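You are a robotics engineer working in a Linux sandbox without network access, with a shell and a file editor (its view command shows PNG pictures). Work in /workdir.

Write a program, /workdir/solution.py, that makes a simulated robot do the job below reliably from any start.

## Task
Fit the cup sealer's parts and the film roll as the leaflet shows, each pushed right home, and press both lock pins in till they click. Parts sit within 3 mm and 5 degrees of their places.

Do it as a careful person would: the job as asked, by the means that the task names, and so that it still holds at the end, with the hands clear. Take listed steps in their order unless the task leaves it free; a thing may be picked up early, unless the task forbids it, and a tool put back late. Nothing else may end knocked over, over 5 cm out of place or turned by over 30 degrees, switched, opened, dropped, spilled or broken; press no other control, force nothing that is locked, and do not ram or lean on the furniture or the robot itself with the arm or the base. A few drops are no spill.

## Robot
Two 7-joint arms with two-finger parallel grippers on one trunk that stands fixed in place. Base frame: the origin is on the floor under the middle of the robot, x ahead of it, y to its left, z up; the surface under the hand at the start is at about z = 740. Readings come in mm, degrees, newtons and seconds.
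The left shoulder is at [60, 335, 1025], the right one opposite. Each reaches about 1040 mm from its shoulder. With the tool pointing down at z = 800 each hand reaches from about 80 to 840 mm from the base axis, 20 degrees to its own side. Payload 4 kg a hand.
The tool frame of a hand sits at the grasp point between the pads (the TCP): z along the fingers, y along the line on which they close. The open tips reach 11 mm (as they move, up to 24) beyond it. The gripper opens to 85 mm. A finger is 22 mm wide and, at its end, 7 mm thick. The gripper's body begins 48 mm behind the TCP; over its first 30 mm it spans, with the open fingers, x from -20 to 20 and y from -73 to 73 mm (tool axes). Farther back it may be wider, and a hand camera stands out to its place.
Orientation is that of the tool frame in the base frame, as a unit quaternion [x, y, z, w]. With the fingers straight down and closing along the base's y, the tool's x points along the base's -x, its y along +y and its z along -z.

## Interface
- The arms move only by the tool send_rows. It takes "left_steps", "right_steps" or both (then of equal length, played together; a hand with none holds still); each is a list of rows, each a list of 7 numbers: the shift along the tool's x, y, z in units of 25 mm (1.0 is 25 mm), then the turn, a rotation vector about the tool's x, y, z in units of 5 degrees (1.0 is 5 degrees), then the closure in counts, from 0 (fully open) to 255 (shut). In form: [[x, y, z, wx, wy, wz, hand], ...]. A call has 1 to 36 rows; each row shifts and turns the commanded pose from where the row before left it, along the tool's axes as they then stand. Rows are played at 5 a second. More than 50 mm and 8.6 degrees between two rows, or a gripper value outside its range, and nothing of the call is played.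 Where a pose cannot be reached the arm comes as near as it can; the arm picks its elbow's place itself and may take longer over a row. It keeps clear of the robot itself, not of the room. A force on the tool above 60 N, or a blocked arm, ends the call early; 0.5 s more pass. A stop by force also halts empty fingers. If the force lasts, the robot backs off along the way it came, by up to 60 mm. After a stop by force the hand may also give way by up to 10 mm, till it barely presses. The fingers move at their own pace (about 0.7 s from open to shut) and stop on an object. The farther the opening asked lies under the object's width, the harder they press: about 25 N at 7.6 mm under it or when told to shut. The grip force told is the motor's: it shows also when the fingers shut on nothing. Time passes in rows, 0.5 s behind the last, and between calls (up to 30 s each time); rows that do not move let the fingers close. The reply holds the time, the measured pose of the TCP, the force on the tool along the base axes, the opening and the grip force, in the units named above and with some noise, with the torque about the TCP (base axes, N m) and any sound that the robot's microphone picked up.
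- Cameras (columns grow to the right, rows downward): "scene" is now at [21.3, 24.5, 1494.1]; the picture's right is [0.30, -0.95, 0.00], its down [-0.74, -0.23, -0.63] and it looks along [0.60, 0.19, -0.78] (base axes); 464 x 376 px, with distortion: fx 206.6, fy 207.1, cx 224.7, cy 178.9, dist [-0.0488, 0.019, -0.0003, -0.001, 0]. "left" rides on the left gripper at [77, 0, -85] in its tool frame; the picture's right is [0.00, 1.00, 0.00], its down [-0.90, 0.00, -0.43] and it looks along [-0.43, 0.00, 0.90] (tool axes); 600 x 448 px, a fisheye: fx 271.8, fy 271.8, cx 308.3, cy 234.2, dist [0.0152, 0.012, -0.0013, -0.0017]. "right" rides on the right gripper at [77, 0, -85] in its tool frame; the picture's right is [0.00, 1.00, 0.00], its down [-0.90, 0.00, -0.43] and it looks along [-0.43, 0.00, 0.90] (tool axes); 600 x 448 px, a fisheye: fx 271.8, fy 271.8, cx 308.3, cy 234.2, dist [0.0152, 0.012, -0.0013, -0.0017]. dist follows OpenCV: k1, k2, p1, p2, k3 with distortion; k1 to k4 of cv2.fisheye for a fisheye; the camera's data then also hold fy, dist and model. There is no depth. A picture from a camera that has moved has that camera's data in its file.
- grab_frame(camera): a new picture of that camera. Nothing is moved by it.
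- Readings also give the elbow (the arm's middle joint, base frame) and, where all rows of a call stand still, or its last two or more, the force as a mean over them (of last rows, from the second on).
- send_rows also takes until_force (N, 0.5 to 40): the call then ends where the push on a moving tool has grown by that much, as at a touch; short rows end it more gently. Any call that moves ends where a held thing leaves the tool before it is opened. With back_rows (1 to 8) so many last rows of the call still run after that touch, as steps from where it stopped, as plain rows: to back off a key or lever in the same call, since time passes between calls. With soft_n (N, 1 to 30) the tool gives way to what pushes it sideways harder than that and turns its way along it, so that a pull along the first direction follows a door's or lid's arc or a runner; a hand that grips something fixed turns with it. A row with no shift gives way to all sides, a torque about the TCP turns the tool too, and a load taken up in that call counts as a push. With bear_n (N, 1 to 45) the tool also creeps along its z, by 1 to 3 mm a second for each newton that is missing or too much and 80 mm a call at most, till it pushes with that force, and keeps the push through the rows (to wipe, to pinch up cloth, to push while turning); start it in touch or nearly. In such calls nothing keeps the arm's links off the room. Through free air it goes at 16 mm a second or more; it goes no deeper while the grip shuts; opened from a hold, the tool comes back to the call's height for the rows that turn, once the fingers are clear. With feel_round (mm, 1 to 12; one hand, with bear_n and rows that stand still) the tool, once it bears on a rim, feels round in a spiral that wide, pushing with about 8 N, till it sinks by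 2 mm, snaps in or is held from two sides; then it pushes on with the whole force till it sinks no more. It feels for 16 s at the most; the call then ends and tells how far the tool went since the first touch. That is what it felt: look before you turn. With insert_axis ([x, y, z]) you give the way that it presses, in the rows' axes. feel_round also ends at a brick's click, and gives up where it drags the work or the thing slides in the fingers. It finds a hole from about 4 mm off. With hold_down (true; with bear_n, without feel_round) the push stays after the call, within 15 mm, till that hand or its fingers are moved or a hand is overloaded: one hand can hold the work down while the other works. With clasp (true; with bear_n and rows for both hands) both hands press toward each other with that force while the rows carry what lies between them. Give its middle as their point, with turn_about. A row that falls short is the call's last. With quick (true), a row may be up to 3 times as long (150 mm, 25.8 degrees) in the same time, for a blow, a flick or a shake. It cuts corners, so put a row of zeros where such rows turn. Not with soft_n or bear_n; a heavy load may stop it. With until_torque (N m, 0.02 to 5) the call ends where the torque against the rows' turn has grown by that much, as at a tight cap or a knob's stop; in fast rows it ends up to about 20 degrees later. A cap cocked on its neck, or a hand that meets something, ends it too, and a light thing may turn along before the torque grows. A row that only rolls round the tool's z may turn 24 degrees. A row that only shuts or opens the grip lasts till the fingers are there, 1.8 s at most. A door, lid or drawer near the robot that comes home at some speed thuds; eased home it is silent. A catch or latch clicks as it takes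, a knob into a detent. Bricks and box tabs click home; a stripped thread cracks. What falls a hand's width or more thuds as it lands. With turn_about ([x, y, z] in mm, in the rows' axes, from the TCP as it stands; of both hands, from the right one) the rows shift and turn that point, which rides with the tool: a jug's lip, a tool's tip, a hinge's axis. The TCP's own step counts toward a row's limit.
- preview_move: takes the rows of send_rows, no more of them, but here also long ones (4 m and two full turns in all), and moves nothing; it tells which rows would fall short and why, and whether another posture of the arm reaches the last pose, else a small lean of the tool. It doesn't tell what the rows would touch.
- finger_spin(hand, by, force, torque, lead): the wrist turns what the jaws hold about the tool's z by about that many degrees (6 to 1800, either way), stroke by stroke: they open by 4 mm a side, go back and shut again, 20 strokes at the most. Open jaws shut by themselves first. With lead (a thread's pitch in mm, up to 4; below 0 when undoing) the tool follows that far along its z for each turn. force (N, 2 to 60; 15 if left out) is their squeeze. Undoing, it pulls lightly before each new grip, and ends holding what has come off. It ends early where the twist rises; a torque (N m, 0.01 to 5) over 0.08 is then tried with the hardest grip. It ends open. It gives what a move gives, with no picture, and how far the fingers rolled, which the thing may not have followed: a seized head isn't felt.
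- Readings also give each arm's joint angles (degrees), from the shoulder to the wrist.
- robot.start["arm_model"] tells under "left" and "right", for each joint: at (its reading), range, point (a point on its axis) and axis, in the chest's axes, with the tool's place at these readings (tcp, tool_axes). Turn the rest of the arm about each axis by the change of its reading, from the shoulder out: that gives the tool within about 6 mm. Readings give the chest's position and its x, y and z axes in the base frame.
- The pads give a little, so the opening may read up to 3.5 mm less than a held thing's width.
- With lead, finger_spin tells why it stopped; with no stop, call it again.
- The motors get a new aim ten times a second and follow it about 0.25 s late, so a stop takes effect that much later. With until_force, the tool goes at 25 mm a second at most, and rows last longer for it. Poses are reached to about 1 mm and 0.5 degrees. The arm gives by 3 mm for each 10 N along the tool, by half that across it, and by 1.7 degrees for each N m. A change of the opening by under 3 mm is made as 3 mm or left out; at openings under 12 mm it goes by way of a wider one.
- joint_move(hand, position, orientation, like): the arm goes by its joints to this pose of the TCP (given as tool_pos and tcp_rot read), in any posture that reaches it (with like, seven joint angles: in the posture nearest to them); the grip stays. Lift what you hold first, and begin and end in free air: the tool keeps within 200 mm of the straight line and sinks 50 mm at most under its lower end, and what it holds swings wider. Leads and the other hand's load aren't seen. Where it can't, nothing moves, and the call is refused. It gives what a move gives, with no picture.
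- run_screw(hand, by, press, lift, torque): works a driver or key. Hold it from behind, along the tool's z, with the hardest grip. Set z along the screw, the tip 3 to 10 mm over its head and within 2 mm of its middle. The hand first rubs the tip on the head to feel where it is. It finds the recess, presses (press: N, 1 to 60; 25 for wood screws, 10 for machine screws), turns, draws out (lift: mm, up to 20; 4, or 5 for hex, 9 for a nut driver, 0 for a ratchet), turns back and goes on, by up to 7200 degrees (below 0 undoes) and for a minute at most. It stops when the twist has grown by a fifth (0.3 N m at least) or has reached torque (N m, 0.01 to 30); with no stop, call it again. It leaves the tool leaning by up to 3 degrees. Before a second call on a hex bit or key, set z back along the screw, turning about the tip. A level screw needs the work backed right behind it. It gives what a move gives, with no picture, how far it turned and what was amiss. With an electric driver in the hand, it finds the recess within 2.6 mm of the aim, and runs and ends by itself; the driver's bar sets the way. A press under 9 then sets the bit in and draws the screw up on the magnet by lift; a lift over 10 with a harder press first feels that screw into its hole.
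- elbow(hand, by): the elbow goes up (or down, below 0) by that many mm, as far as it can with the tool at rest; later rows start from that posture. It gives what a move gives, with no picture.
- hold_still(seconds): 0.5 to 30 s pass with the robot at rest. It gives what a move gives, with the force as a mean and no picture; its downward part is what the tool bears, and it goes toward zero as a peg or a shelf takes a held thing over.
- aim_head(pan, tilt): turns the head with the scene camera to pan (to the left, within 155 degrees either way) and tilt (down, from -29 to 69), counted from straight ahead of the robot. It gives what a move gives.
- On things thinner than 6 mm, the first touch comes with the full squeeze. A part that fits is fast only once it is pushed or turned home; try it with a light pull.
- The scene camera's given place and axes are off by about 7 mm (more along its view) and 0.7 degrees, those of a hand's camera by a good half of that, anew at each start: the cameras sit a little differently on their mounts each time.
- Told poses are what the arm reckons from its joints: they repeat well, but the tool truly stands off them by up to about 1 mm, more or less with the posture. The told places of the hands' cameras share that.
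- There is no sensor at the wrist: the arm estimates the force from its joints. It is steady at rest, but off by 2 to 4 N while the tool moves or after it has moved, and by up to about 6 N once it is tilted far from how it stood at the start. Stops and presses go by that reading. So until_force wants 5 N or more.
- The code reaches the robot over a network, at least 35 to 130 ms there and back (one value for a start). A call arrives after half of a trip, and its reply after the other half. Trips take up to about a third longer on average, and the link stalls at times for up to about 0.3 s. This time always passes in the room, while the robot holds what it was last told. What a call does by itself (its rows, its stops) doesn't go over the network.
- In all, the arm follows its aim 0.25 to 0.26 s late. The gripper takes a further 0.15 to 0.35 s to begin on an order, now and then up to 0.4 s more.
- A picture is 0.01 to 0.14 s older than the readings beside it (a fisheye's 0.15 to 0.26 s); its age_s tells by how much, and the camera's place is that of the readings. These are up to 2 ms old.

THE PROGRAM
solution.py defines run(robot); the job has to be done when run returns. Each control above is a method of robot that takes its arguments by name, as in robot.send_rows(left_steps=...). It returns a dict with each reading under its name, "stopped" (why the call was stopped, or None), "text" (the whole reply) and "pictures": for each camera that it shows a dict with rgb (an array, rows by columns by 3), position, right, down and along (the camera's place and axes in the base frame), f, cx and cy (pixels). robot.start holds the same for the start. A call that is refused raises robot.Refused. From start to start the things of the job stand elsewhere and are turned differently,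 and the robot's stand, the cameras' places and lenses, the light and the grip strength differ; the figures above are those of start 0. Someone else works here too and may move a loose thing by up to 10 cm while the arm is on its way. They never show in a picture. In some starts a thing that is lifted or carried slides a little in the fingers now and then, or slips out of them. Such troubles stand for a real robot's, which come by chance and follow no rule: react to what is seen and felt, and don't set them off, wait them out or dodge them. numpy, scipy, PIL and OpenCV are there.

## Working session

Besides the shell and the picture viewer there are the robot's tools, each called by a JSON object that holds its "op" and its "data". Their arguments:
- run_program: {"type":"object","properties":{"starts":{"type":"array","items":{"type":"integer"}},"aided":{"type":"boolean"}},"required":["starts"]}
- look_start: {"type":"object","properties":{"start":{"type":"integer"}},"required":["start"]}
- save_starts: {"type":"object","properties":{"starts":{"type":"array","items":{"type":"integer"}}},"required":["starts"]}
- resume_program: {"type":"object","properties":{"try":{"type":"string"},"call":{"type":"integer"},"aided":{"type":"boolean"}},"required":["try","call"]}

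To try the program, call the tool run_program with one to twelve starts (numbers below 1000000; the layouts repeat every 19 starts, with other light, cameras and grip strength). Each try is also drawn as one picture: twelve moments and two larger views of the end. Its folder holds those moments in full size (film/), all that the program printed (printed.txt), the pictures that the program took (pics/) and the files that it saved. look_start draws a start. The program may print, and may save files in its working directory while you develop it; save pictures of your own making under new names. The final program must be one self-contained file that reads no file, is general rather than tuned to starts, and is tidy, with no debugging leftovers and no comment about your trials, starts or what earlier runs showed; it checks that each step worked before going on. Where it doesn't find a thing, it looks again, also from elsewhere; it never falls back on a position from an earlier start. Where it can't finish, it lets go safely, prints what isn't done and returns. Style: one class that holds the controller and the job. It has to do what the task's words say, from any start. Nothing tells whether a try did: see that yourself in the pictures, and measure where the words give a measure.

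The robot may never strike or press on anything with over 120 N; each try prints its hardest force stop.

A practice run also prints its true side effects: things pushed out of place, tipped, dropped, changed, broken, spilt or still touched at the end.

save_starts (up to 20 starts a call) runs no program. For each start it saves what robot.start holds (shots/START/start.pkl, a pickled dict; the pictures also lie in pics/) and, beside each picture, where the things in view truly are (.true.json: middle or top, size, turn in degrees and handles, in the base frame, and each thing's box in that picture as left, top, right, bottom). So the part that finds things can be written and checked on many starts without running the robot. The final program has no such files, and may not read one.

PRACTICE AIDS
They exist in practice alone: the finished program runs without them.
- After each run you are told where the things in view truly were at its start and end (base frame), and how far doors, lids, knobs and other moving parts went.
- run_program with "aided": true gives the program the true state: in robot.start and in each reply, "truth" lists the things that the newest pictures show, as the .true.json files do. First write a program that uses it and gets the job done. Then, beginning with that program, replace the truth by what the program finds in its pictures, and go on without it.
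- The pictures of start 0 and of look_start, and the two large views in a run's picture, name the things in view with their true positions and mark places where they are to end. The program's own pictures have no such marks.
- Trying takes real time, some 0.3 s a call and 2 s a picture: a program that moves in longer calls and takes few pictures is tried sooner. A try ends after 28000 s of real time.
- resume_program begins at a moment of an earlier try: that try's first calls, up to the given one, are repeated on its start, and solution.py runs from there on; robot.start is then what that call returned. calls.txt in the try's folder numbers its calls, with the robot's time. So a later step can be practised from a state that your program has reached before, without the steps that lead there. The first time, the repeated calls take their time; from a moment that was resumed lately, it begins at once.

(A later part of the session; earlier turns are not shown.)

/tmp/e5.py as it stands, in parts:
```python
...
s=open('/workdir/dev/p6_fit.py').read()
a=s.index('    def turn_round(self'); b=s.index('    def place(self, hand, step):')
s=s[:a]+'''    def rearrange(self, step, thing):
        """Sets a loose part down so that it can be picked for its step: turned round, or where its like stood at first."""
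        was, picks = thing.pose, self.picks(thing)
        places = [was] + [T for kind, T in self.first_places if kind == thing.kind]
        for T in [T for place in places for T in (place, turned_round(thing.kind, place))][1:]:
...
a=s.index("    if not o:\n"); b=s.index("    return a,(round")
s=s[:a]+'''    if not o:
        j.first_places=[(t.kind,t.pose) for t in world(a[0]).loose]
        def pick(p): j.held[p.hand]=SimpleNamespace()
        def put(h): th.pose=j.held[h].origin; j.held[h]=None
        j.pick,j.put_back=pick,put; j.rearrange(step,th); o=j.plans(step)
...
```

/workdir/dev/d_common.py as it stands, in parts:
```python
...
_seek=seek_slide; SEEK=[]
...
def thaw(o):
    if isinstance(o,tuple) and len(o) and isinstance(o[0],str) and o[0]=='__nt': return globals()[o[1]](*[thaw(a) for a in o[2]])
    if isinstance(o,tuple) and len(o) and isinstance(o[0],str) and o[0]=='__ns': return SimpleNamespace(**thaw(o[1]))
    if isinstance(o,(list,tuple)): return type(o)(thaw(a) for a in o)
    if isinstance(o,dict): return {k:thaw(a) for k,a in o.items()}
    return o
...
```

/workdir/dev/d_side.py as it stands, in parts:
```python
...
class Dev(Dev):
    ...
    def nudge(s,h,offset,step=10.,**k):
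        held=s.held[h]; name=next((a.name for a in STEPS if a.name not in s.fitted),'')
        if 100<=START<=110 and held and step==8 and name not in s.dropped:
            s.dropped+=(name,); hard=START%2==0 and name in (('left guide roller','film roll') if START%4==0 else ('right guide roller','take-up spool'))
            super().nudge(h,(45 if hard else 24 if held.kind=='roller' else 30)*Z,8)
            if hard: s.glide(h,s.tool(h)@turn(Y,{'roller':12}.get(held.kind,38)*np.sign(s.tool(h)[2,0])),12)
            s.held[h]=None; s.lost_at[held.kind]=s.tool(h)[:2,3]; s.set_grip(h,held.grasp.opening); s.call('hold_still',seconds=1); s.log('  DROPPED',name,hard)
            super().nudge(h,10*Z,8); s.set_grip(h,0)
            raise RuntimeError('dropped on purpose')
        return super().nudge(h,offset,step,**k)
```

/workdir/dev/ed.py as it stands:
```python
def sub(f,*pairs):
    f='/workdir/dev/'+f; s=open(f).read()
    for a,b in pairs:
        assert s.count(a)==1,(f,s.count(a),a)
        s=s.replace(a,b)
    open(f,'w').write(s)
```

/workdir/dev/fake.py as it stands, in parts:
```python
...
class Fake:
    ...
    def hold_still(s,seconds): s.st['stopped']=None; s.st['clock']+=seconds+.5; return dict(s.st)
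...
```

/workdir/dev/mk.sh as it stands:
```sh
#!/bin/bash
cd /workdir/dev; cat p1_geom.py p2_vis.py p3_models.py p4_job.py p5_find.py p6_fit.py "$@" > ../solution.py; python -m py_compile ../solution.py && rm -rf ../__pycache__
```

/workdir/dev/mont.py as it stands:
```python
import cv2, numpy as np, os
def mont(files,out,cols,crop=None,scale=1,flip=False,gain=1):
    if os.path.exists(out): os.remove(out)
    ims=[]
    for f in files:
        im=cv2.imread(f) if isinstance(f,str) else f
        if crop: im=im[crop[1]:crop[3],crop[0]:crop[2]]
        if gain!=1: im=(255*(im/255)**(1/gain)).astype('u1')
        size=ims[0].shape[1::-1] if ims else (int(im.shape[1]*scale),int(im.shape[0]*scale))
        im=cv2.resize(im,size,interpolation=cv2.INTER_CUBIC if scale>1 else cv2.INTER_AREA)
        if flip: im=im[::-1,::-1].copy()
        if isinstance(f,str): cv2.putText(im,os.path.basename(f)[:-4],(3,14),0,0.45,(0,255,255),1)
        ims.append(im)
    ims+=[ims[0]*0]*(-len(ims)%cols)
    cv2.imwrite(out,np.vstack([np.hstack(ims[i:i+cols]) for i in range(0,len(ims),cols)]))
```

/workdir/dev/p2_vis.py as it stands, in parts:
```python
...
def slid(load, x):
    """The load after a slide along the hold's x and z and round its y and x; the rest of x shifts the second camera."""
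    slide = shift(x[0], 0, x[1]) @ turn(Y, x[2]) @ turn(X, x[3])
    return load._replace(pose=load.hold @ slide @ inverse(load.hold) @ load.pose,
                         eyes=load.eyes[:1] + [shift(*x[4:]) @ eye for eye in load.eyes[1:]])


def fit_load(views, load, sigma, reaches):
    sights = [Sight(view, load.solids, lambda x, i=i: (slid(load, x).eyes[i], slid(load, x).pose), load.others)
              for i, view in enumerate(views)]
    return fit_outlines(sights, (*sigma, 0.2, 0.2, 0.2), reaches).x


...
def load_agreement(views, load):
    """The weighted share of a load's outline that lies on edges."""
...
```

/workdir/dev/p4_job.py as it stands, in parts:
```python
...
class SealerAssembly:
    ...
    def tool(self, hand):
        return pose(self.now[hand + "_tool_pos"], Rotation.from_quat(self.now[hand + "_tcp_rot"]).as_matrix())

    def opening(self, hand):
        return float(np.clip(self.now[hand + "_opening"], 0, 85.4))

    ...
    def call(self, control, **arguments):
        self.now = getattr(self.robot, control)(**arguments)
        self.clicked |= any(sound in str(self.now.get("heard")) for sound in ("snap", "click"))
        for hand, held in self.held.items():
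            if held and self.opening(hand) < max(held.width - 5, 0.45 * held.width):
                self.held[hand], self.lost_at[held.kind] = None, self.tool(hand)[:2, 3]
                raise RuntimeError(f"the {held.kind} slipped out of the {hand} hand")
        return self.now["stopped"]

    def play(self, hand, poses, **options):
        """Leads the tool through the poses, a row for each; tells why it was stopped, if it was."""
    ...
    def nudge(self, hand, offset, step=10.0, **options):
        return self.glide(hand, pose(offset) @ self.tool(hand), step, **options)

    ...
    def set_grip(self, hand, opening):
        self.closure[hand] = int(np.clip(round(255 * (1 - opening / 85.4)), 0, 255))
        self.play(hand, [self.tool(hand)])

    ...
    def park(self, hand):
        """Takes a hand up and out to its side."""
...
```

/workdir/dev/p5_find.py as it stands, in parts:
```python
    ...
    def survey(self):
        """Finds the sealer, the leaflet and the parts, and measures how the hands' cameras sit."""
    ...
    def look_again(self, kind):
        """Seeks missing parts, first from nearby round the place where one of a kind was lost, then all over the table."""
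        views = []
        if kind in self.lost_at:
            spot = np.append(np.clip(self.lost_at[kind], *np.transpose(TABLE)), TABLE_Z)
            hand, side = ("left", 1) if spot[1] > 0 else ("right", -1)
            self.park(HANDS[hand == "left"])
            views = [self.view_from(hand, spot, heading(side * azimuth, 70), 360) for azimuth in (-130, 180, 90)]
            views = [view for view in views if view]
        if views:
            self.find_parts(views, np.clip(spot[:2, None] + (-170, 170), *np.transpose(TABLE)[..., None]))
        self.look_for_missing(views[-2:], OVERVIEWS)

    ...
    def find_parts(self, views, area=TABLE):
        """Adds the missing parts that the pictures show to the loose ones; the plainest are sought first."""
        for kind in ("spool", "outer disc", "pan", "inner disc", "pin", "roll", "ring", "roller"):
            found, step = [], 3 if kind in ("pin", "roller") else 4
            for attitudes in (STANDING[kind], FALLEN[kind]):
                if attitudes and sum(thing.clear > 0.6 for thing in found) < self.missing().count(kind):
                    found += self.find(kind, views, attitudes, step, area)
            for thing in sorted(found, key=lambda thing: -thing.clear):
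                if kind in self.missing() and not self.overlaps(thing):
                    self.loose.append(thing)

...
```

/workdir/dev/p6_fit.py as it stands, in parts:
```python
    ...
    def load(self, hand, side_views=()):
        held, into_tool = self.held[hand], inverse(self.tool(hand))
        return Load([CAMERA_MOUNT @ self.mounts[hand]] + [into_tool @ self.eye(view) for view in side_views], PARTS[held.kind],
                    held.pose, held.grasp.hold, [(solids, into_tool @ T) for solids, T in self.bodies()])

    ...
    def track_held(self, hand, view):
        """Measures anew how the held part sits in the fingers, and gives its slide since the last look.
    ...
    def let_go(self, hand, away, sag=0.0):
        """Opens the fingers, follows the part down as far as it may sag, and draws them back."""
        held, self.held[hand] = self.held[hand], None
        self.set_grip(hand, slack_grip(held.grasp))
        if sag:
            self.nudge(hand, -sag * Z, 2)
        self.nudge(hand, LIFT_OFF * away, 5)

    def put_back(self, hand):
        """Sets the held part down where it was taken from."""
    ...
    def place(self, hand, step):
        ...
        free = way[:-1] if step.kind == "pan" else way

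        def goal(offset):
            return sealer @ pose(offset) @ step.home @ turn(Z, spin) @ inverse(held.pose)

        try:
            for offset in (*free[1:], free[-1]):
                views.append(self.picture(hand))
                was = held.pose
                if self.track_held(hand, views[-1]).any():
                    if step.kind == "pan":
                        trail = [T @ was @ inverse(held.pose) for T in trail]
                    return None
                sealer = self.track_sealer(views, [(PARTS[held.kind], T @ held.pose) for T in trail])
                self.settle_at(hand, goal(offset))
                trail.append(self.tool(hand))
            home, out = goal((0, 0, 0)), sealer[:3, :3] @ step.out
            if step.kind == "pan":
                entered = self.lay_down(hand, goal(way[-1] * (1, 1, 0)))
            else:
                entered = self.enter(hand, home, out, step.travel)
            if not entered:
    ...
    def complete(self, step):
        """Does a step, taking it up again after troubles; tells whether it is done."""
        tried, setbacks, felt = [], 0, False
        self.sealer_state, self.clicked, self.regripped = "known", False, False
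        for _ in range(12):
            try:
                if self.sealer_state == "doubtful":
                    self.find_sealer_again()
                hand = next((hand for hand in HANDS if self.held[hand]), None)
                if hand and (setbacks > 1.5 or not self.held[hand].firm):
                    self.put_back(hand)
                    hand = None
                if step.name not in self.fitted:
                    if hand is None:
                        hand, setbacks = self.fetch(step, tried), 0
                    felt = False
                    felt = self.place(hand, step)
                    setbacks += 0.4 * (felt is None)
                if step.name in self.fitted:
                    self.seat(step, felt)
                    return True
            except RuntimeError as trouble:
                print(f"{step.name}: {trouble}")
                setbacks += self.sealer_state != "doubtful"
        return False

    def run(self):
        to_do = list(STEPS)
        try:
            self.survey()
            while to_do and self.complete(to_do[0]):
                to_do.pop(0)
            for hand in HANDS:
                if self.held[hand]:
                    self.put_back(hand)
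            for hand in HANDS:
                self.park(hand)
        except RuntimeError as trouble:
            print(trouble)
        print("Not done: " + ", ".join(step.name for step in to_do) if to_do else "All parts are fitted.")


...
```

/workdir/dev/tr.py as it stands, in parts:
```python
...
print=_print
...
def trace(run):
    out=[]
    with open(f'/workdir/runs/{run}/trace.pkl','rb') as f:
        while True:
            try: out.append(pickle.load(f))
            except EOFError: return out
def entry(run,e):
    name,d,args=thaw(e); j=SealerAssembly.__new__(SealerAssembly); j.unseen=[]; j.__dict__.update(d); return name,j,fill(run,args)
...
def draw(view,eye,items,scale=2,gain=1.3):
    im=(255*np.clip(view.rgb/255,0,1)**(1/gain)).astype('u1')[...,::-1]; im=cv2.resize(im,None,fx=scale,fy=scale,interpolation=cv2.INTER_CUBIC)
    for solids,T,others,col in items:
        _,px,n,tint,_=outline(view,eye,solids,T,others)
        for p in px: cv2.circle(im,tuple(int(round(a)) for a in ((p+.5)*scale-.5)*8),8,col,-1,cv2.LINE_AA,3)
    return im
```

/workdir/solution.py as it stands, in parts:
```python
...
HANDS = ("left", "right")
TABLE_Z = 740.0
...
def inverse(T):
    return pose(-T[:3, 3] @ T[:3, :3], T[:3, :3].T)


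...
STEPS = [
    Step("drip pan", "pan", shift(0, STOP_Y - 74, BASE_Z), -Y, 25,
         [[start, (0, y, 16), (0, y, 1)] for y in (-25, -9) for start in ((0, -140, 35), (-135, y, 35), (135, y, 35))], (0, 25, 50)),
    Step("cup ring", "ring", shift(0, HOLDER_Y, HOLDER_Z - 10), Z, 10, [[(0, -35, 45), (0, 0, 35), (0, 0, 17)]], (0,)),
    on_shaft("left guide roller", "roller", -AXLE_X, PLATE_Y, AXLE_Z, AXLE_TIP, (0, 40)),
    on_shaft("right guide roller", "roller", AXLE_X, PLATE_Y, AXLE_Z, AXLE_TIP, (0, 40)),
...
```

```bash
cd /workdir/runs; show(){ awk -v a="$2" -v b="$3" '/SAVED/{n=$4} n>=a && n<=b' $1/log.txt | grep -v "  track " | sed 's/ STOP row \([0-9]*\).*/ STOP\1/; s/{.until_f.: \([0-9.]*\)}/u\1/' | cut -c1-170; }; echo 124; show 020_start124 4 4 | tail -8; echo 126; show 020_start126 0 0; show 020_start126 5 5 | head -24;  echo 127; show 020_start127 0 0 | head -20; show 020_start127 5 5 | tail -17
```

```text
124
[490 804s]     send l 19.9mm u8.0 F [ 0.1 -2.2  1.9] at [-118.4   52.1  283.3] o 3.9 STOP10
[490 804s]   slid inner reel disc short 0 left 0.1 felt True
[493 811s]   PUSH inner reel disc
[497 817s]   sealer [-0.1  0.1  0.  -0.1] 0.80/417
[506 832s]     send l 19.8mm u8.0 F [-0.8 -2.3  0.6] at [-118.6   24.6  256.9] o 20.7 STOP10
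[506 832s]   slid inner reel disc short 0 left 0.2 felt True
[507 835s]   pushed True
[507 835s] DONE inner reel disc
126
[start] 126
[14 22s] mounts 4 0.76 [466.28  65.59 738.01 -89.82]
[14 22s] mounts 4 0.27 [514.38  69.64 739.83  90.23]
[14 22s] mounts 4 0.31 [470.85  66.95 737.39  90.14]
[50 118s] mounts 10 0.77 [466.89  69.86 739.87 -89.76] [ 3.63 -1.93 -6.08  0.17 -0.11  0.4 ] [ 3.31 -3.63  4.55 -0.44  0.02  0.33] [0.86 0.7  0.73 0.68 0.84 0.78 0.7  0.8
[50 118s] found spool [ 530 -319  745] 0.72 | outer disc [335 445 746] 0.70 | pan [ 357 -186  745] 0.91 | inner disc [484 429 746] 0.76 | pin [292 127 743] 0.66 | pin [31
[50 118s] SAVED 0 real 480s robot 225s
[50 118s] PLAN drip pan left cost 81 tilt 18 w 40 cam up n=8 1.1s
[72 176s]   grip left 40.0 37.5
[78 181s]   held 0.93 true-est [-0.2  0.2  0.7] -0
[81 185s]   held 0.82 true-est [-0.6  0.3 -0.1] -0
[81 185s]   sealer [-0.   1.   0.4  0. ] 0.87/179
[87 195s]   held [ 1.2  6.1 -1.9  0. ]0.73 true-est [ 0.7 -0.3 -5.4] 0
[92 202s]   held 0.76 true-est [ 0.1 -0.1 -5.9] -0
[92 202s]   sealer [0.2 0.2 0.3 0. ] 0.70/181
[98 212s]   held 0.75 true-est [ 0.7  0.3 -5. ] -0
[98 212s]   sealer [ 0.3 -0.4  0.3 -0. ] 0.47/445
drip pan: the sealer may have been shifted
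[138 293s]   SEALER AGAIN [466.53  69.96 -89.99] 0.53 0.53 0.16 0.12
[145 330s]   held [-2.2  5.2 -6.3  0. ]0.72 true-est [ 0.9 -0.3 -6.9] 4
[149 334s]   held 0.71 true-est [ 0.9 -0.1 -7. ] 3
[149 334s]   sealer [0.3 1.1 0.2 0.1] 0.74/208
[155 345s]   held 0.70 true-est [ 1.3  0.5 -6.7] 4
[155 345s]   sealer [0.4 0.1 0.3 0.1] 0.56/475
[159 348s]   enter rim 8.0 left 15.9
[160 351s]     send l 14.9mm u6 F [-1.1  0.6  0.2] at [   0.2 -161.8   55.5] o 40.0  
[161 353s]     send l 5.2mm u5 F [-1.7  0.4  1.1] at [   0.2 -162.3   51. ] o 40.0  
[164 357s]     send l 19.7mm u8.0 F [-0.3 -0.6 -0. ] at [   0.1 -151.2   51.7] o 40.0 STOP11
[164 357s]   slid drip pan short 0 left -1.2 felt True
[167 362s] DONE drip pan
[457 793s] SAVED 5 real 2019s robot 1691s
[457 793s] PLAN film roll left cost 154 tilt 35 w 13.2 cam dn n=8 4.5s
[479 823s]   grip left 13.2 37.5
[485 828s]   held 0.55 true-est [ 0.4 -0.1  0.8] -0
[489 836s]   held [-0.7  1.5 -3.3 -0.5]0.76 true-est [ 0.3 -0.2  0.6] -0
film roll: the left hand finds no way to the place of the film roll
film roll: the left hand finds no way to the place of the film roll
[490 838s]   PUT BACK
   REFUSED joint_move it found no way there; nothing moved
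[496 845s]   held 0.62 true-est [-0.  -0.5  0.7] -0
[499 855s]     send l 44.6mm u6 F [-0.6  1.3 -1.7] at [-254.7 -111.2  135.2] o 12.8 STOP22
[500 856s]     send l 8.4mm u6 F [-0.6  1.  -3.3] at [-255.2 -111.4  135.1] o 12.8 STOP4
[503 861s] PLAN film roll left cost 142 tilt 35 w 13.2 cam dn n=8 4.4s
[524 886s]   grip left 13.6 37.9
[530 891s]   held 0.52 true-est [ 0.4 -0.3 -0.4] -0
[534 899s]   held 0.58 true-est [-0.6 -0.3 -0.4] -1
[534 899s]   sealer [-0.2  0.1 -0.2  0.1] 0.73/218
[540 905s]   held 0.58 true-est [-0.   0.2 -0.4] -1
[540 905s]   sealer [-0.1 -0.2 -0.2  0. ] 0.79/402
[544 909s]   enter rim 173.0 left 179.6
[545 912s]     send l 13.6mm u6 F [-2.   1.4 -4.9] at [-143.9 -177.3  272.2] o 13.6  
[550 922s]   slid film roll short 25 left 25.1 felt False
[554 929s]   PUSH film roll
[560 941s]   sealer [ 0.1 -0.1  0.1  0. ] 0.77/238
127
[start] 127
[17 27s] mounts 4 0.75 [499.39  53.65 739.81 -93.25]
[17 27s] mounts 4 0.23 [562.52  49.54 740.28  86.78]
[17 27s] mounts 4 0.27 [490.75  53.85 739.37  86.58]
[54 125s] mounts 10 0.76 [499.38  53.6  740.   -93.3 ] [-0.19  4.69 -2.08  0.09  0.04  0.07] [ 0.55 -1.77 -6.2  -0.21  0.12  0.02] [0.82 0.68 0.77 0.68 0.83 0.75 0.6  0.8
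[54 125s] found spool [ 521 -326  745] 0.65 | outer disc [348 449 746] 0.62 | pan [ 347 -194  745] 0.86 | inner disc [498 429 746] 0.76 | pin [297 349 743] 0.73 | pin [30
[54 125s] SAVED 0 real 455s robot 236s
[54 125s] PLAN drip pan left cost 87 tilt 25 w 40 cam up n=8 6.6s
[80 190s]   grip left 40.0 33.0
[86 195s]   held 0.93 true-est [0.3 0.9 0.6] -0
[89 199s]   held 0.87 true-est [ 0.1  0.7 -0.2] -0
[89 199s]   sealer [-1.   0.5  0.4  0. ] 0.91/218
[95 208s]   held [ -1.2   3.9 -25.8  -0. ]0.77 true-est [ 19.3   0.9 -23.3] -26
drip pan: the left hand finds no way to the place of the drip pan
drip pan: the left hand finds no way to the place of the drip pan
[97 216s]   PUT BACK
[100 221s]   held [ 1.8  6.1 29.  -0. ]0.67 true-est [ 0.3 -0.  -7. ] -3
[103 233s]     send l 44.6mm u6 F [-2.9  0.4  1.2] at [ 258.8 -202.6   39. ] o 40.0  
[104 234s]     send l 2.6mm u6 F [-1.9 -0.1  1.6] at [ 259.1 -202.4   36.7] o 40.0  
[107 239s] PLAN drip pan left cost 42 tilt 25 w 40 cam up n=8 1.5s
[477 735s]     send l 14.9mm u6 F [-4.2  0.1 -5.7] at [-134.8 -176.6  277.6] o 13.3  
[481 741s]   EASED [ 0.   0.9 -2.3] -> [ 0.   0.6 -2.4]
[484 748s]   slid film roll short 25 left 24.6 felt False
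[488 755s]   PUSH film roll
[492 760s]   sealer [ 0.5 -0.   0.2 -0. ] 0.68/211
[498 768s]     send l 34.5mm u8.0 F [-5.2 -2.9 -2.2] at [-120.1  -41.4  241.3] o 78.9 STOP9
[501 771s]   EASED [-6.9  1.1  3.6] -> [-4.   1.1  3.9]
[502 774s]     send l 21.2mm u8.0 F [-5.2 -4.3 -0.6] at [-119.8  -26.5  242.4] o 78.4 STOP15
[502 774s]   slid film roll short 0 left -6.2 felt False
[503 776s]   pushed False
film roll: it is not right home
[503 776s]   PUSH film roll
[507 780s]   sealer [ 0.2 -0.1  0.4  0. ] 0.75/236
[514 791s]     send l 20.9mm u8.0 F [-4.6  0.4 -2.7] at [-118.9  -33.8  240.7] o 78.0 STOP9
[514 791s]   slid film roll short 0 left 1.1 felt True
[515 793s]   pushed True
[515 793s] DONE film roll
```

```bash
cd /workdir/dev; export OMP_NUM_THREADS=1 OPENBLAS_NUM_THREADS=1; cat > /tmp/pn.py <<'EOF'
exec(open('/workdir/dev/tr.py').read())
ims=[]
for run,ns in (('020_start126',(81,87)),('020_start127',(89,95))):
    tr=trace(run)
    for n in ns:
        e=[e for e in tr if e[0]=='track_held' and e[1]['robot']==n][0]
        _,j,(h,v)=entry(run,e); load=j.load(h)
        c0=load_agreement([v],slid(load,fit_load([v],load,(0.15,0.15,0.1,0.05),(2,))))
        x,c=_seek([v],load,7); print(run,n,c0,x[:4],c)
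        im=draw(v,load.eyes[0],[(load.solids,load.pose,load.others,(0,255,0))]+([(load.solids,slid(load,x).pose,load.others,(0,0,255))] if x.any() else []),1,1.8)
        ims.append(im)
cv2.imwrite('/tmp/o.png',np.vstack([np.hstack(ims[:2]),np.hstack(ims[2:])]))
EOF
python /tmp/pn.py
```

```text
020_start126 81 0.8197619374079844 [0. 0. 0. 0.] 0.8197619374079844
020_start126 87 0.029043384433901087 [ 1.2  6.1 -1.9  0. ] 0.7343151378744174
020_start127 89 0.8720047897564718 [0. 0. 0. 0.] 0.8720047897564718
020_start127 95 0.30011738926080783 [ -1.2   3.9 -25.8  -0. ] 0.7745677816075455
```

View /tmp/o.png

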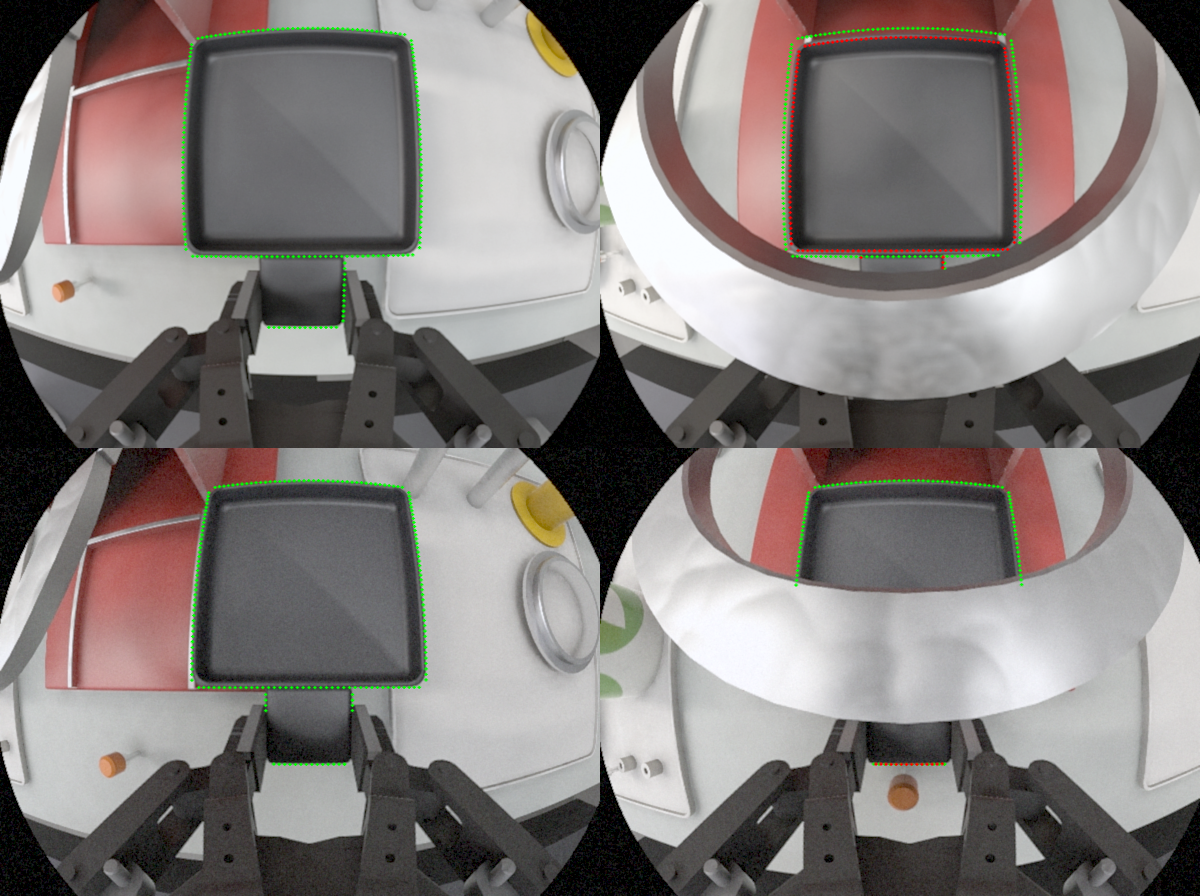

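```bash
cd /workdir/runs; show(){ awk -v a="$2" -v b="$3" '/SAVED/{n=$4} n>=a && n<=b' $1/log.txt | sed 's/ STOP row \([0-9]*\).*/ STOP\1/; s/{.until_f.: \([0-9.]*\)}/u\1/; s/leaflet .*//' | cut -c1-170; }; echo 100; show 020_start100 3 3 | head -64;  echo 103; show 020_start103 7 7 | head -40
```

```text
100
[466 760s] SAVED 3 real 2033s robot 1715s
[466 760s] PLAN right guide roller right cost 170 tilt 90 w 17.7 cam dn n=2 0.6s
[490 805s]   track roller [ 1.  -4.2 -2.7] at [ 562.4 -268.4  748.9] 0.45 0.33 0.47 [74 74 82] err [-16.9  -0.    6.1] -0
[496 811s]   track roller [-0.5 -0.3 -0.3] at [ 561.9 -268.7  748.7] 0.51 0.44 0.54 [ 72  74  80 112] err [-18.5   0.2   6.4] -0
[498 815s]     send r 3.7mm u9 F [-1.4 -0.2  1.6] at [209.4  74.5  38.4] o 31.7 STOP1
[502 818s]   track roller [ 0.1 -1.1 -0. ] at [ 561.9 -269.8  748.6] 0.45 0.42 0.49 [ 72  74  80 112 140] err [-20.5   0.3   6.6] -0
[507 823s]   grip right 2.9 37.5
right guide roller: the fingers did not close on the roller as they should
[521 842s] found  missing ['roller'] 20s 
[534 885s] found roller [ 298 -548  743] 0.52 missing [] 123s 
[534 885s] PLAN right guide roller right cost 97 tilt 40 w 17.7 cam dn n=12 2.8s
[538 920s]   track roller [0. 0. 0.] at [ 298.3 -548.3  743. ] 0.29 0.25 0.15 [91] err [232.6 345.3 -55.5] 90
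right guide roller: the roller is no longer where it was seen
[553 943s] found roller [ 547 -268  752] LYING 0.73 missing [] 17s 
[553 943s] PLAN right guide roller right cost 153 tilt 90 w 17.7 cam dn n=2 0.7s
[569 988s]   track roller [ 2.2  2.5 -3.7] at [ 549.3 -265.2  748.2] 0.73 0.42 0.47 [78 76 86] err [ 3.6 -1.6  6.9] -0
[575 995s]   track roller [0.2 0.2 0. ] at [ 549.5 -265.   748.2] 0.53 0.46 0.44 [ 72  74  80 112] err [ 4.  -1.6  6.9] -0
[581 1000s]   track roller [ 5.2 -0.8  7. ] at [ 554.7 -265.8  755.2] 0.38 0.41 0.36 [ 72  74  80 110 136] err [ 3.1  0.9 -0.1] -0
[586 1010s]   grip right 25.6 41.8
right guide roller: the fingers did not close on the roller as they should
[600 1029s] found roller [ 568 -258  753] LYING 0.52 missing [] 17s 
[600 1029s] PLAN right guide roller right cost 148 tilt 90 w 17.7 cam dn n=4 0.6s
[616 1072s]   track roller [-0.3 -3.5 -3.8] at [ 567.6 -261.8  748.8] 0.41 0.37 0.42 [74 74 82] err [0.8 1.9 7.2] -1
[622 1079s]   track roller [-2.2 -0.7  0.2] at [ 565.4 -262.5  749.1] 0.37 0.39 0.44 [ 74  74  82 104] err [0.9 1.4 6.9] -1
[628 1084s]   track roller [0. 0. 0.] at [ 565.4 -262.5  749.1] 0.33 0.35 0.41 [ 72  72  82 102 117] err [1.9 1.4 6.9] -1
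right guide roller: the roller is no longer where it was seen
[630 1088s]   route right 1 [ 2.77 40.  ] 0.1s
[641 1104s] found  missing ['roller'] 17s 
[654 1142s] found  missing ['roller'] 5s 
[666 1166s] found  missing ['roller'] 158s 
[682 1233s] found roller [207  82 743] 0.51 missing [] 141s 
[682 1233s] PLAN right guide roller left cost 58 tilt 30 w 17.7 cam dn n=7 1.8s
[688 1273s]   track roller [0. 0. 0.] at [207.4  82.2 743.1] 0.53 0.08 0.05 [89] err [325.7  55.8  84.4] 90
right guide roller: the roller is no longer where it was seen
[704 1297s] found  missing ['roller'] 11s 
[716 1332s] found  missing ['roller'] 65s 
[736 1405s] found  missing ['roller'] 118s 
[752 1472s] found roller [ 258 -563  743] 0.55 missing [] 124s 
[752 1472s] PLAN right guide roller right cost 101 tilt 40 w 17.7 cam dn n=12 1.8s
[759 1516s]   track roller [0. 0. 0.] at [ 257.7 -563.2  743. ] 0.27 0.16 0.16 [71] err [275.3 360.3 -54.5] 89
right guide roller: the roller is no longer where it was seen
[773 1536s] found  missing ['roller'] 15s 
[785 1573s] found  missing ['roller'] 87s 
[801 1634s] found  missing ['roller'] 143s 
[817 1702s] found  missing ['roller'] 137s 
[839 1783s] found roller [ 245 -570  743] 0.68 missing [] 6s 
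[839 1783s] PLAN right guide roller right cost 95 tilt 40 w 17.7 cam dn n=12 2.5s
[845 1801s]   track roller [-3.8 -6.2  3.2] at [ 241.3 -576.1  746. ] 0.35 0.29 0.32 [91] err [291.7 373.1 -57.5] 89
[851 1807s]   track roller [-0.   0.3  0. ] at [ 241.3 -575.8  746. ] 0.32 0.33 0.31 [ 91 113] err [291.7 372.7 -57.5] 89
[852 1809s]     send r 30.5mm u9 F [-2.1 -1.5  0.7] at [ 622.6 -247.4  184.8] o 35.5 STOP4
[853 1810s]     send r 25.3mm u9 F [-1.9 -1.4  1. ] at [ 623.  -247.3  184.7] o 35.5 STOP2
right guide roller: the right hand met something on its way
[855 1812s] PLAN right guide roller right cost 74 tilt 40 w 17.7 cam dn n=4 1.6s
[859 1817s]   track roller [-0.1  0.6 -0. ] at [ 241.1 -575.2  746. ] 0.31 0.22 0.34 [85] err [291.9 372.1 -57.5] 89
[865 1823s]   track roller [-1.2 -0.3  0. ] at [ 239.9 -575.5  746. ] 0.34 0.35 0.32 [ 85 104] err [293.1 372.4 -57.5] 89
[866 1825s]     send r 31.5mm u9 F [-0.9 -1.5  1.5] at [ 621.2 -249.6  185.3] o 35.5 STOP3
[867 1826s]     send r 25.0mm u9 F [-0.9 -1.7  1.7] at [ 621.5 -249.8  185.3] o 35.5 STOP2
right guide roller: the right hand met something on its way
[869 1828s] PLAN right guide roller right cost 75 tilt 40 w 17.7 cam dn n=4 1.8s
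[873 1833s]   track roller [0. 0. 0.] at [ 239.9 -575.5  746. ] 0.32 0.25 0.27 [91] err [293.1 372.4 -57.5] 89
right guide roller: the roller is no longer where it was seen
[887 1853s] found  missing ['roller'] 18s 
[900 1895s] found  missing ['roller'] 94s 
[912 1944s] found  missing ['roller'] 119s 
103
[817 1240s] SAVED 7 real 2639s robot 2270s
[817 1240s] PLAN take-up spool right cost 46 tilt 45 w 44 cam up n=16 2.5s
[827 1261s]   track spool [-0.9  1.2  0.1] at [ 521.9 -374.1  746.1] 0.52 0.80 0.81 [107] err [-0.7 -0.8 -0.6] -0
[833 1267s]   track spool [0.1 0.2 0.2] at [ 522.  -373.9  746.3] 0.50 0.80 0.80 [107 129] err [-0.8 -0.9 -0.8] -0
[839 1273s]   track spool [-0.   0.1  0.3] at [ 522.  -373.9  746.6] 0.44 0.81 0.81 [107 129 151] err [-0.7 -0.9 -1.1] -0
[842 1277s]   grip right 43.2 40.3
[847 1283s]   DROPPED take-up spool False
[849 1285s]   grip right 25.2 41.2
take-up spool: dropped on purpose
[860 1301s] found  missing ['spool'] 5s 
[874 1331s] found  missing ['spool'] 11s 
[890 1372s] found  missing ['spool'] 17s 
[906 1427s] found  missing ['spool'] 16s 
[928 1494s] found  missing ['spool'] 9s 
take-up spool: no hand finds a way to pick it and fit it
[939 1519s] found  missing ['spool'] 3s 
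[953 1548s] found  missing ['spool'] 7s 
[965 1574s] found  missing ['spool'] 13s 
[981 1623s] found  missing ['spool'] 14s 
[1003 1688s] found  missing ['spool'] 12s 
take-up spool: no hand finds a way to pick it and fit it
[1014 1716s] found  missing ['spool'] 3s 
[1028 1744s] found  missing ['spool'] 7s 
[1040 1771s] found  missing ['spool'] 17s 
[1056 1825s] found  missing ['spool'] 15s 
[1078 1891s] found  missing ['spool'] 16s 
take-up spool: no hand finds a way to pick it and fit it
[1089 1922s] found  missing ['spool'] 4s 
[1103 1952s] found  missing ['spool'] 9s 
[1115 1979s] found  missing ['spool'] 16s 
[1131 2032s] found  missing ['spool'] 16s 
[1153 2100s] found  missing ['spool'] 14s 
take-up spool: no hand finds a way to pick it and fit it
[1164 2130s] found  missing ['spool'] 4s 
[1178 2160s] found  missing ['spool'] 8s 
[1190 2187s] found  missing ['spool'] 19s 
[1206 2243s] found  missing ['spool'] 16s 
[1228 2312s] found  missing ['spool'] 15s 
take-up spool: no hand finds a way to pick it and fit it
[1239 2342s] found  missing ['spool'] 5s 
```

```bash
cd /workdir/dev; export OMP_NUM_THREADS=1 OPENBLAS_NUM_THREADS=1; cat > /tmp/e.py <<'EOF'
from ed import sub
sub('p4_job.py',
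('''            if held and self.opening(hand) < max(held.width - 5, 0.45 * held.width):
''','''            if held and self.opening(hand) < max(held.width - 5, 0.45 * held.width):
                self.now = self.robot.hold_still(seconds=1)
                if self.opening(hand) > 0.45 * held.width:  # the fingers have caught it again where it is narrower
                    held.width, held.firm = self.opening(hand), False
                    raise RuntimeError(f"the {held.kind} has sunk in the fingers")
'''))
sub('p5_find.py',
('''        for kind in ("spool", "outer disc", "pan", "inner disc", "pin", "roll", "ring", "roller"):
''','''        for kind in ("spool", "outer disc", "pan", "inner disc", "pin", "roll", "ring", "roller") if views else ():
'''),
('''            views = [view for view in views if view]
        if views:
            self.find_parts''','''            views = [view for view in views if view]
            self.find_parts'''))
sub('p6_fit.py',
('''                was = held.pose
                if self.track_held(hand, views[-1]).any():
                    if step.kind == "pan":
                        trail = [T @ was @ inverse(held.pose) for T in trail]
                    return None
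''','''                was, plain = held.pose, step.kind != "pan" or len(views) == 1  # the ring holder then hides the pan
                if plain and self.track_held(hand, views[-1]).any():
                    if step.kind == "pan":
                        trail = [trail[0] @ was @ inverse(held.pose)]
                    return None
'''),
('''            except RuntimeError as trouble:
                print(f"{step.name}: {trouble}")''','''            except (RuntimeError, self.robot.Refused) as trouble:
                print(f"{step.name}: {trouble}")'''),
('''    def run(self):
        to_do = list(STEPS)
        try:
            self.survey()
            while to_do and self.complete(to_do[0]):
                to_do.pop(0)
            for hand in HANDS:
                if self.held[hand]:
                    self.put_back(hand)
            for hand in HANDS:
                self.park(hand)
        except RuntimeError as trouble:
            print(trouble)
''','''    def attempt(self, action, *arguments):
        """Does something that may fail; tells whether it went well."""
        try:
            action(*arguments)
        except (RuntimeError, self.robot.Refused) as trouble:
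            print(trouble)
            return False
        return True

    def set_down(self, hand):
        """Lowers the held part till it rests on something, and lets go."""
        self.nudge(hand, (TABLE_Z - self.tool(hand)[2, 3]) * Z, 4, until_force=6)
        self.let_go(hand, Z)

    def run(self):
        to_do = list(STEPS)
        if self.attempt(self.survey):
            while to_do and self.complete(to_do[0]):
                to_do.pop(0)
        for hand in HANDS:
            for action in (self.put_back, self.set_down):
                if self.held[hand]:
                    self.attempt(action, hand)
        for hand in HANDS:
            self.attempt(self.park, hand)
'''))
sub('d_side.py',('''super().nudge(h,10*Z,8); s.set_grip(h,0)''','''super().nudge(h,10*Z,8)'''))
EOF
PYTHONPATH=. python /tmp/e.py; ./mk.sh; python - <<'EOF'
import ast,re,collections
src=open('/workdir/solution.py').read(); t=ast.parse(src)
names=collections.Counter(re.findall(r'[A-Za-z_]\w*',src))
defs=[n.name for n in ast.walk(t) if isinstance(n,(ast.FunctionDef,ast.ClassDef))]+[x.id for n in t.body if isinstance(n,ast.Assign) for tt in n.targets for x in ast.walk(tt) if isinstance(x,ast.Name)]
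print([d for d in defs if names[d]<2])
for f in ast.walk(t):
    if isinstance(f,ast.FunctionDef):
        st={x.id for x in ast.walk(f) if isinstance(x,ast.Name) and isinstance(x.ctx,ast.Store)}|{a.arg for a in f.args.args}; ld={x.id for x in ast.walk(f) if isinstance(x,ast.Name) and isinstance(x.ctx,ast.Load)}
        if st-ld-{'_'}: print(f.name,st-ld-{'_'})
print(len(src.splitlines()),max(map(len,src.splitlines())),sum(len(l)>125 for l in src.splitlines()))
EOF
cd /workdir/runs; for d in 020_*; do echo $d $(grep -c "snap" $d/log.txt) $(grep "slid .* lock pin" $d/log.txt | awk '{print $(NF-2),$NF}'); done; grep -h -B6 "slipped out" 020_start126/log.txt 020_start102/log.txt | cut -c1-200 | head -30; sed -n 95,215p /workdir/dev/p2_vis.py | head -0; sed -n 30,150p /workdir/dev/p2_vis.py
```

```text
['rays', '__init__']
tool_room {'self'}
1867 133 27
020_start100 0
020_start102 2 -1.8 True -0.7 True
020_start103 0
020_start124 2 -12.4 True -12.8 True
020_start125 2 -12.1 True -10.2 True
020_start126 2 -6.4 True -11.6 True
020_start127 2 -3.6 True -6.3 True
020_start59 2 -12.6 True -9.6 True
[641 1058s]   track spool [0.4 0.3 0.4] at [ 530.9 -318.5  745.9] 0.33 0.76 0.75 [195] err [ 0.1 -0.5 -0.4] -0
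[647 1065s]   track spool [-0.1  0.1  0. ] at [ 530.8 -318.3  746. ] 0.33 0.73 0.73 [195 244] err [ 0.2 -0.6 -0.5] -0
[653 1070s]   track spool [-0.1 -0.   0.1] at [ 530.8 -318.3  746. ] 0.48 0.73 0.73 [195 244 222] err [ 0.3 -0.6 -0.5] -0
[658 1076s]   grip left 44.0 37.6
[664 1081s]   held 0.71 true-est [-0.2 -0.6  0.5] -0
[665 1085s]     join l 0.0mm {} F [-0.8  0.2 -1.1] at [ 361.3 -153.1  169.1] o 24.4 STOP ft hand): the held thing left the tool; the comman 
take-up spool: the spool slipped out of the left hand
--
[283 460s] PLAN left guide roller right cost 66 tilt 40 w 17.7 cam dn n=14 3.0s
[289 474s]   track roller [-0.6 -0.8  0.4] at [ 516.2 -236.3  746.1] 0.21 0.66 0.72 [93] err [-0.2  1.2 -0.6] -0
[295 480s]   track roller [ 0.1 -0.1  0. ] at [ 516.3 -236.4  746.1] 0.72 0.68 0.76 [ 93 117] err [-0.2  1.2 -0.6] -0
[301 486s]   track roller [-0.1 -0.   0.2] at [ 516.2 -236.4  746.2] 0.76 0.72 0.75 [ 93 117 130] err [-0.1  1.2 -0.7] -0
[306 491s]   grip right 18.0 40.3
[309 493s]     send r 40.0mm {} F [-0.9 -0.7 -1.7] at [292.2  47.  180.2] o 0.0 STOP row 5 (right hand): the held thing left the tool;  
left guide roller: the roller slipped out of the right hand
--
[813 1234s]   track outer disc [-0.3  0.3 -0.3] at [297.4 457.2 746.3] 0.40 0.93 0.93 [107] err [ 0.5 -0.2 -0.8] -0
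[819 1240s]   track outer disc [ 0.1 -0.   0.4] at [297.5 457.1 746.7] 0.37 0.93 0.93 [107 144] err [ 0.5 -0.2 -1.2] -0
[825 1246s]   track outer disc [0.  0.  0.3] at [297.5 457.1 747. ] 0.32 0.92 0.91 [107 145 176] err [ 0.5 -0.2 -1.5] -0
[830 1251s]   grip left 25.2 40.1
[836 1257s]   held 0.92 true-est [-0.4 -0.2  0.6] -0
[838 1262s]     join l 0.0mm {} F [1.9 0.5 0.1] at [-292.6 -163.7  290.3] o 0.0 STOP ft hand): the held thing left the tool; the comman {'heard': 'thud'}
outer reel disc: the outer disc slipped out of the left hand
--
[849 1278s] PLAN outer reel disc left cost 74 tilt 30 w 26 cam up n=8 2.4s
[854 1288s]   track outer disc [-0.5  0.1 -0.1] at [421.9 460.5 746.3] 0.26 0.64 0.68 [164] err [ 0.1  0.5 -0.8] -0
[860 1294s]   track outer disc [0.1 0.2 0.2] at [422.  460.7 746.5] 0.24 0.69 0.69 [164 206] err [-0.   0.3 -1. ] -0
[866 1300s]   track outer disc [-0.1 -0.  -0.1] at [421.9 460.7 746.3] 0.67 0.72 0.72 [164 206 207] err [ 0.1  0.3 -0.8] -0
[871 1305s]   grip left 25.6 39.5
[874 1308s]     send l 40.0mm {} F [-0.8  1.2 -2. ] at [-400.9  -81.2  101.6] o 0.0 STOP row 5 (left hand): the held thing left the tool; t 
    """Pixels of points in the camera's frame."""
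    r = np.hypot(points[..., 0], points[..., 1]) + 1e-9
    t = np.minimum(np.arctan2(r, points[..., 2]), 1.4)
    t = t if view.fisheye else np.tan(t)
    return points[..., :2] * (t * bend(view, t) / r)[..., None] * view.focal + view.middle


def rays(view, pixels):
    """Directions of pixels in the camera's frame."""
    flat = (np.asarray(pixels, float) - view.middle) / view.focal
    t = r = np.linalg.norm(flat, axis=-1, keepdims=True) + 1e-9
    for _ in range(8):
        t = r / bend(view, t)
    t = t if view.fisheye else np.arctan(t)
    return np.concatenate([flat / r * np.sin(t), np.cos(t)], -1)


def in_picture(view, pixels, border=4):
    size = np.array(view.rgb.shape[1::-1])
    inside = ((pixels > border) & (pixels < size - 1 - border)).all(-1)
    if view.fisheye:
        inside &= np.linalg.norm((pixels - view.middle) / view.focal, axis=-1) < 1.08 - border / view.focal[0]
    return inside


def sample(image, pixels):
    flat = np.resize(pixels.astype(np.float32), (pixels.size // 2000 + 1, 1000, 2))
    got = cv2.remap(image, flat, None, cv2.INTER_LINEAR, borderMode=cv2.BORDER_REPLICATE)
    return got.reshape((-1,) + image.shape[2:])[:pixels.size // 2].reshape(pixels.shape[:-1] + image.shape[2:])


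def blocked(solids, eye, points):
    """Which points the solids hide from the eye."""
    way = points - eye
    way = np.where(np.abs(way) < 1e-9, 1e-9, way)
    hit = np.zeros(len(points), bool)
    for s in solids:
        start, half = eye - s.middle, s.half - 0.3 * s.blunt
        t0, t1 = (-half - start) / way, (half - start) / way
        enter, leave = np.maximum(np.minimum(t0, t1).max(1), 0), np.minimum(np.maximum(t0, t1).min(1), 1)
        i = np.flatnonzero(enter < leave)
        if s.axis is None or not len(i):
            hit[i] = True
            continue
        flat = [(s.axis + 1) % 3, (s.axis + 2) % 3]
        o, d = start[flat], way[i][:, flat]
        dd = (d * d).sum(1)
        nearest = -(d @ o) / dd
        off = o @ o - nearest ** 2 * dd
        outer, inner = (np.sqrt(np.maximum(r * r - off, 0) / dd) for r in (s.half[flat[0]], s.bore))
        enter, leave = np.maximum(enter[i], nearest - outer), np.minimum(leave[i], nearest + outer)
        hit[i] |= (enter < leave) & ((enter < nearest - inner) | (leave > nearest + inner))
    return hit


def behind_balls(balls, eye, points):
    way = points - eye
    length = np.linalg.norm(way, axis=1, keepdims=True)
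    to = balls[:, :3] - eye
    along = np.clip(way / length @ to.T, 0, length)
    return ((to * to).sum(1) - 2 * along * (way / length @ to.T) + along ** 2 < balls[:, 3] ** 2).any(1)


def solid_outline(s, eye, spacing):
    """Stretches of a solid's outline as the eye sees it: points, tangents, outward ways, and if it is a crease."""
    def spread(half):
        n = int(2 * half / spacing)
        return ((np.arange(n) + 0.5) / max(n, 1) * 2 - 1)[:, None] * half

    axes, to_eye = np.eye(3), eye - s.middle
    if s.axis is None:
        facing = np.sign(to_eye) * (np.abs(to_eye) > s.half - s.blunt)
        for a, i, j in ((a, i, j) for a in range(3) for i in (-1, 1) for j in (-1, 1)):
            b, c = (a + 1) % 3, (a + 2) % 3
            if (facing[b] == i) != (facing[c] == j):
                corner = (axes[b] * i + axes[c] * j) * (s.half - s.blunt)
                out = unit(cross(axes[a], to_eye - corner))
                out = out * np.sign(out @ (axes[b] * i + axes[c] * j))
                yield corner + out * s.blunt + spread(s.half[a] - s.blunt - 1) * axes[a], axes[a], out, False
        return
    axis, radius = axes[s.axis], s.half[(s.axis + 1) % 3]
    across = to_eye - axis * to_eye[s.axis] + 1e-6 * axes[(s.axis + 1) % 3]
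    u, v = unit(across), cross(axis, unit(across))
    for r, side in ((radius, 1), (s.bore, -1))[:1 + (s.bore > 0)]:
        around = spread(np.pi * r) / r
        spoke = np.cos(around) * u + np.sin(around) * v
        for end in (-1, 1):
            at = spoke * r + axis * end * s.half[s.axis]
            wall, cap = side * ((to_eye - at) * spoke).sum(1) > 0, end * to_eye[s.axis] > s.half[s.axis]
            out = unit(cross(cross(axis, spoke), to_eye - at))
            out = out * np.sign((out * (side * spoke + end * axis)).sum(1, keepdims=True))
            for keep, crease in ((wall != cap, side < 0), (wall & cap & s.creases, True)):
                if s.creases or not crease or s.tint == PALE:
                    yield at[keep], cross(axis, spoke[keep]), out[keep], crease and s.tint != PALE
    share = radius / np.linalg.norm(across)
    for side in (-1, 1) if share < 1 else ():
        out = share * u + side * np.sqrt(1 - share ** 2) * v
        yield out * radius + spread(s.half[s.axis]) * axis, axis, out, False


def outline(view, eye_pose, solids, T, others=(), spacing=5.0):
    """The visible outline of a body at the pose T, about every so many pixels.

    Gives the points in the body's frame, their pixels, their outward ways in the picture, tints and solids."""
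    into_eye = inverse(eye_pose) @ T
    eye = inverse(into_eye)[:3, 3]
    parts = []
    for i, s in enumerate(solids):
        step = max(spacing * np.linalg.norm(eye - s.middle) / view.focal[0], 1.0)
        for at, tangent, out, crease in solid_outline(s, eye, step) if s.tint else ():
            parts.append(np.hstack([np.broadcast_to(c, (len(at), np.shape(c)[-1]))
                                    for c in (at + s.middle, tangent, out, ANY if crease else s.tint, [i])]))
    rows = np.vstack(parts + [np.zeros((0, 13))])
    rows = rows[in_picture(view, project(view, carry(into_eye, rows[:, :3])))]
    rows = rows[~blocked(solids, eye, rows[:, :3] + 0.6 * rows[:, 6:9] + 0.6 * unit(eye - rows[:, :3]))]
    for other, place in others:
        local = inverse(place) @ T
        near = rows[:, :3] + 4 * unit(eye - rows[:, :3])
        rows = rows[~blocked(other, carry(local, eye), carry(local, near))]
    rows = rows[~behind_balls(view.balls, view.pose[:3, 3], carry(view.pose @ into_eye, rows[:, :3]))]
    pixels, along, out = (project(view, carry(into_eye, rows[:, :3] + 0.2 * d)) for d in (0, rows[:, 3:6], rows[:, 6:9]))
```

```bash
cd /workdir/runs; grep -A14 "slipped out" 020_start126/log.txt | cut -c1-190; sed -n 664,672p 020_start126/calls.txt | cut -c1-200; cd /workdir/dev; cat > /tmp/x.py <<'EOF'
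exec(open('/workdir/dev/tr.py').read())
for e in trace('020_start126'):
    if 660<e[1]['robot']<720:
        d=thaw(e)[1]; n=d['now']; tr=n.get('truth') or []; tr=tr['things'] if isinstance(tr,dict) else tr
        print(e[0],d['robot'],n['left_opening'],n['left_tool_pos'],[(t['centre'],t['tilt']) for t in tr if 'spool' in t['name']])
EOF
python /tmp/x.py
```

```text
take-up spool: the spool slipped out of the left hand
[680 1108s] found spool [ 379 -262  746] 0.68 missing [] 1s leaflet [array([638.49, 447.26,  -4.22])]
[680 1108s] PLAN take-up spool left cost 48 tilt 45 w 44 cam dn n=20 2.4s
[686 1121s]   track spool [-0.3 -0.7 -0. ] at [ 378.8 -262.4  746.1] 0.43 0.59 0.59 [173] err [ 0.1  0.4 -0.6] -0
[692 1128s]   track spool [-0.  -0.1  0.2] at [ 378.8 -262.5  746.4] 0.42 0.58 0.58 [173 227] err [ 0.1  0.4 -0.9] -0
[698 1134s]   track spool [ 0.  -0.   0.2] at [ 378.8 -262.5  746.5] 0.36 0.57 0.57 [173 227 277] err [ 0.   0.4 -1. ] -0
[703 1139s]   grip right 43.2 37.5
[709 1145s]   held 0.71 true-est [-1.4  0.9  0.3] -0
[716 1157s]   held 0.83 true-est [-1.1  0.4  0.4] -1
[716 1157s]   sealer [ 0.1 -0.5 -0.1 -0. ] 0.70/192
[722 1163s]   held 0.84 true-est [-1.2  0.3  0.6] -1
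[722 1163s]   sealer [ 0.  -0.6  0.  -0. ] 0.72/363
[726 1167s]   enter rim 178.0 left 185.2
[727 1169s]     send r 14.2mm {'until_f': 6} F [ 0.9 -3.7 -2.7] at [ 117.6 -179.6  246.2] o 42.4 STOP row 7 (right hand): the force on the tool changed  
[728 1170s]     send r 8.0mm {'until_f': 6} F [ 0.4 -2.3 -1.9] at [ 117.6 -179.6  246.3] o 42.4 STOP row 5 (right hand): the force on the tool changed  
664 1085.1 s joint_move
665 1087.8 s joint_move
666 1090.1 s joint_move
667 1092.4 s joint_move
668 1094.9 s joint_move
669 1096.8 s joint_move
670 1098.5 s joint_move
671 1099.6 s hold_still
672 1099.7 s grab_frame
track_held 664 44.0 [528.7, -313.8, 968.0] [([531.0, -319.0, 920.0], 0)]
find_parts 680 0.0 [330.2, 560.0, 1215.0] [([379.0, -262.0, 822.0], 0)]
track 686 0.0 [330.2, 560.0, 1215.0] [([379.0, -262.0, 822.0], 0)]
track 692 0.0 [330.3, 560.0, 1214.9] [([379.0, -262.0, 822.0], 0)]
track 698 0.0 [330.3, 560.0, 1214.9] [([379.0, -262.0, 822.0], 0)]
track_held 709 0.0 [330.3, 560.0, 1214.9] [([380.0, -263.0, 921.0], 0)]
track_held 716 0.0 [330.3, 560.0, 1214.9] [([300.0, -49.0, 980.0], 89)]
track_sealer 716 0.0 [330.3, 560.0, 1214.9] [([300.0, -49.0, 980.0], 89)]
```

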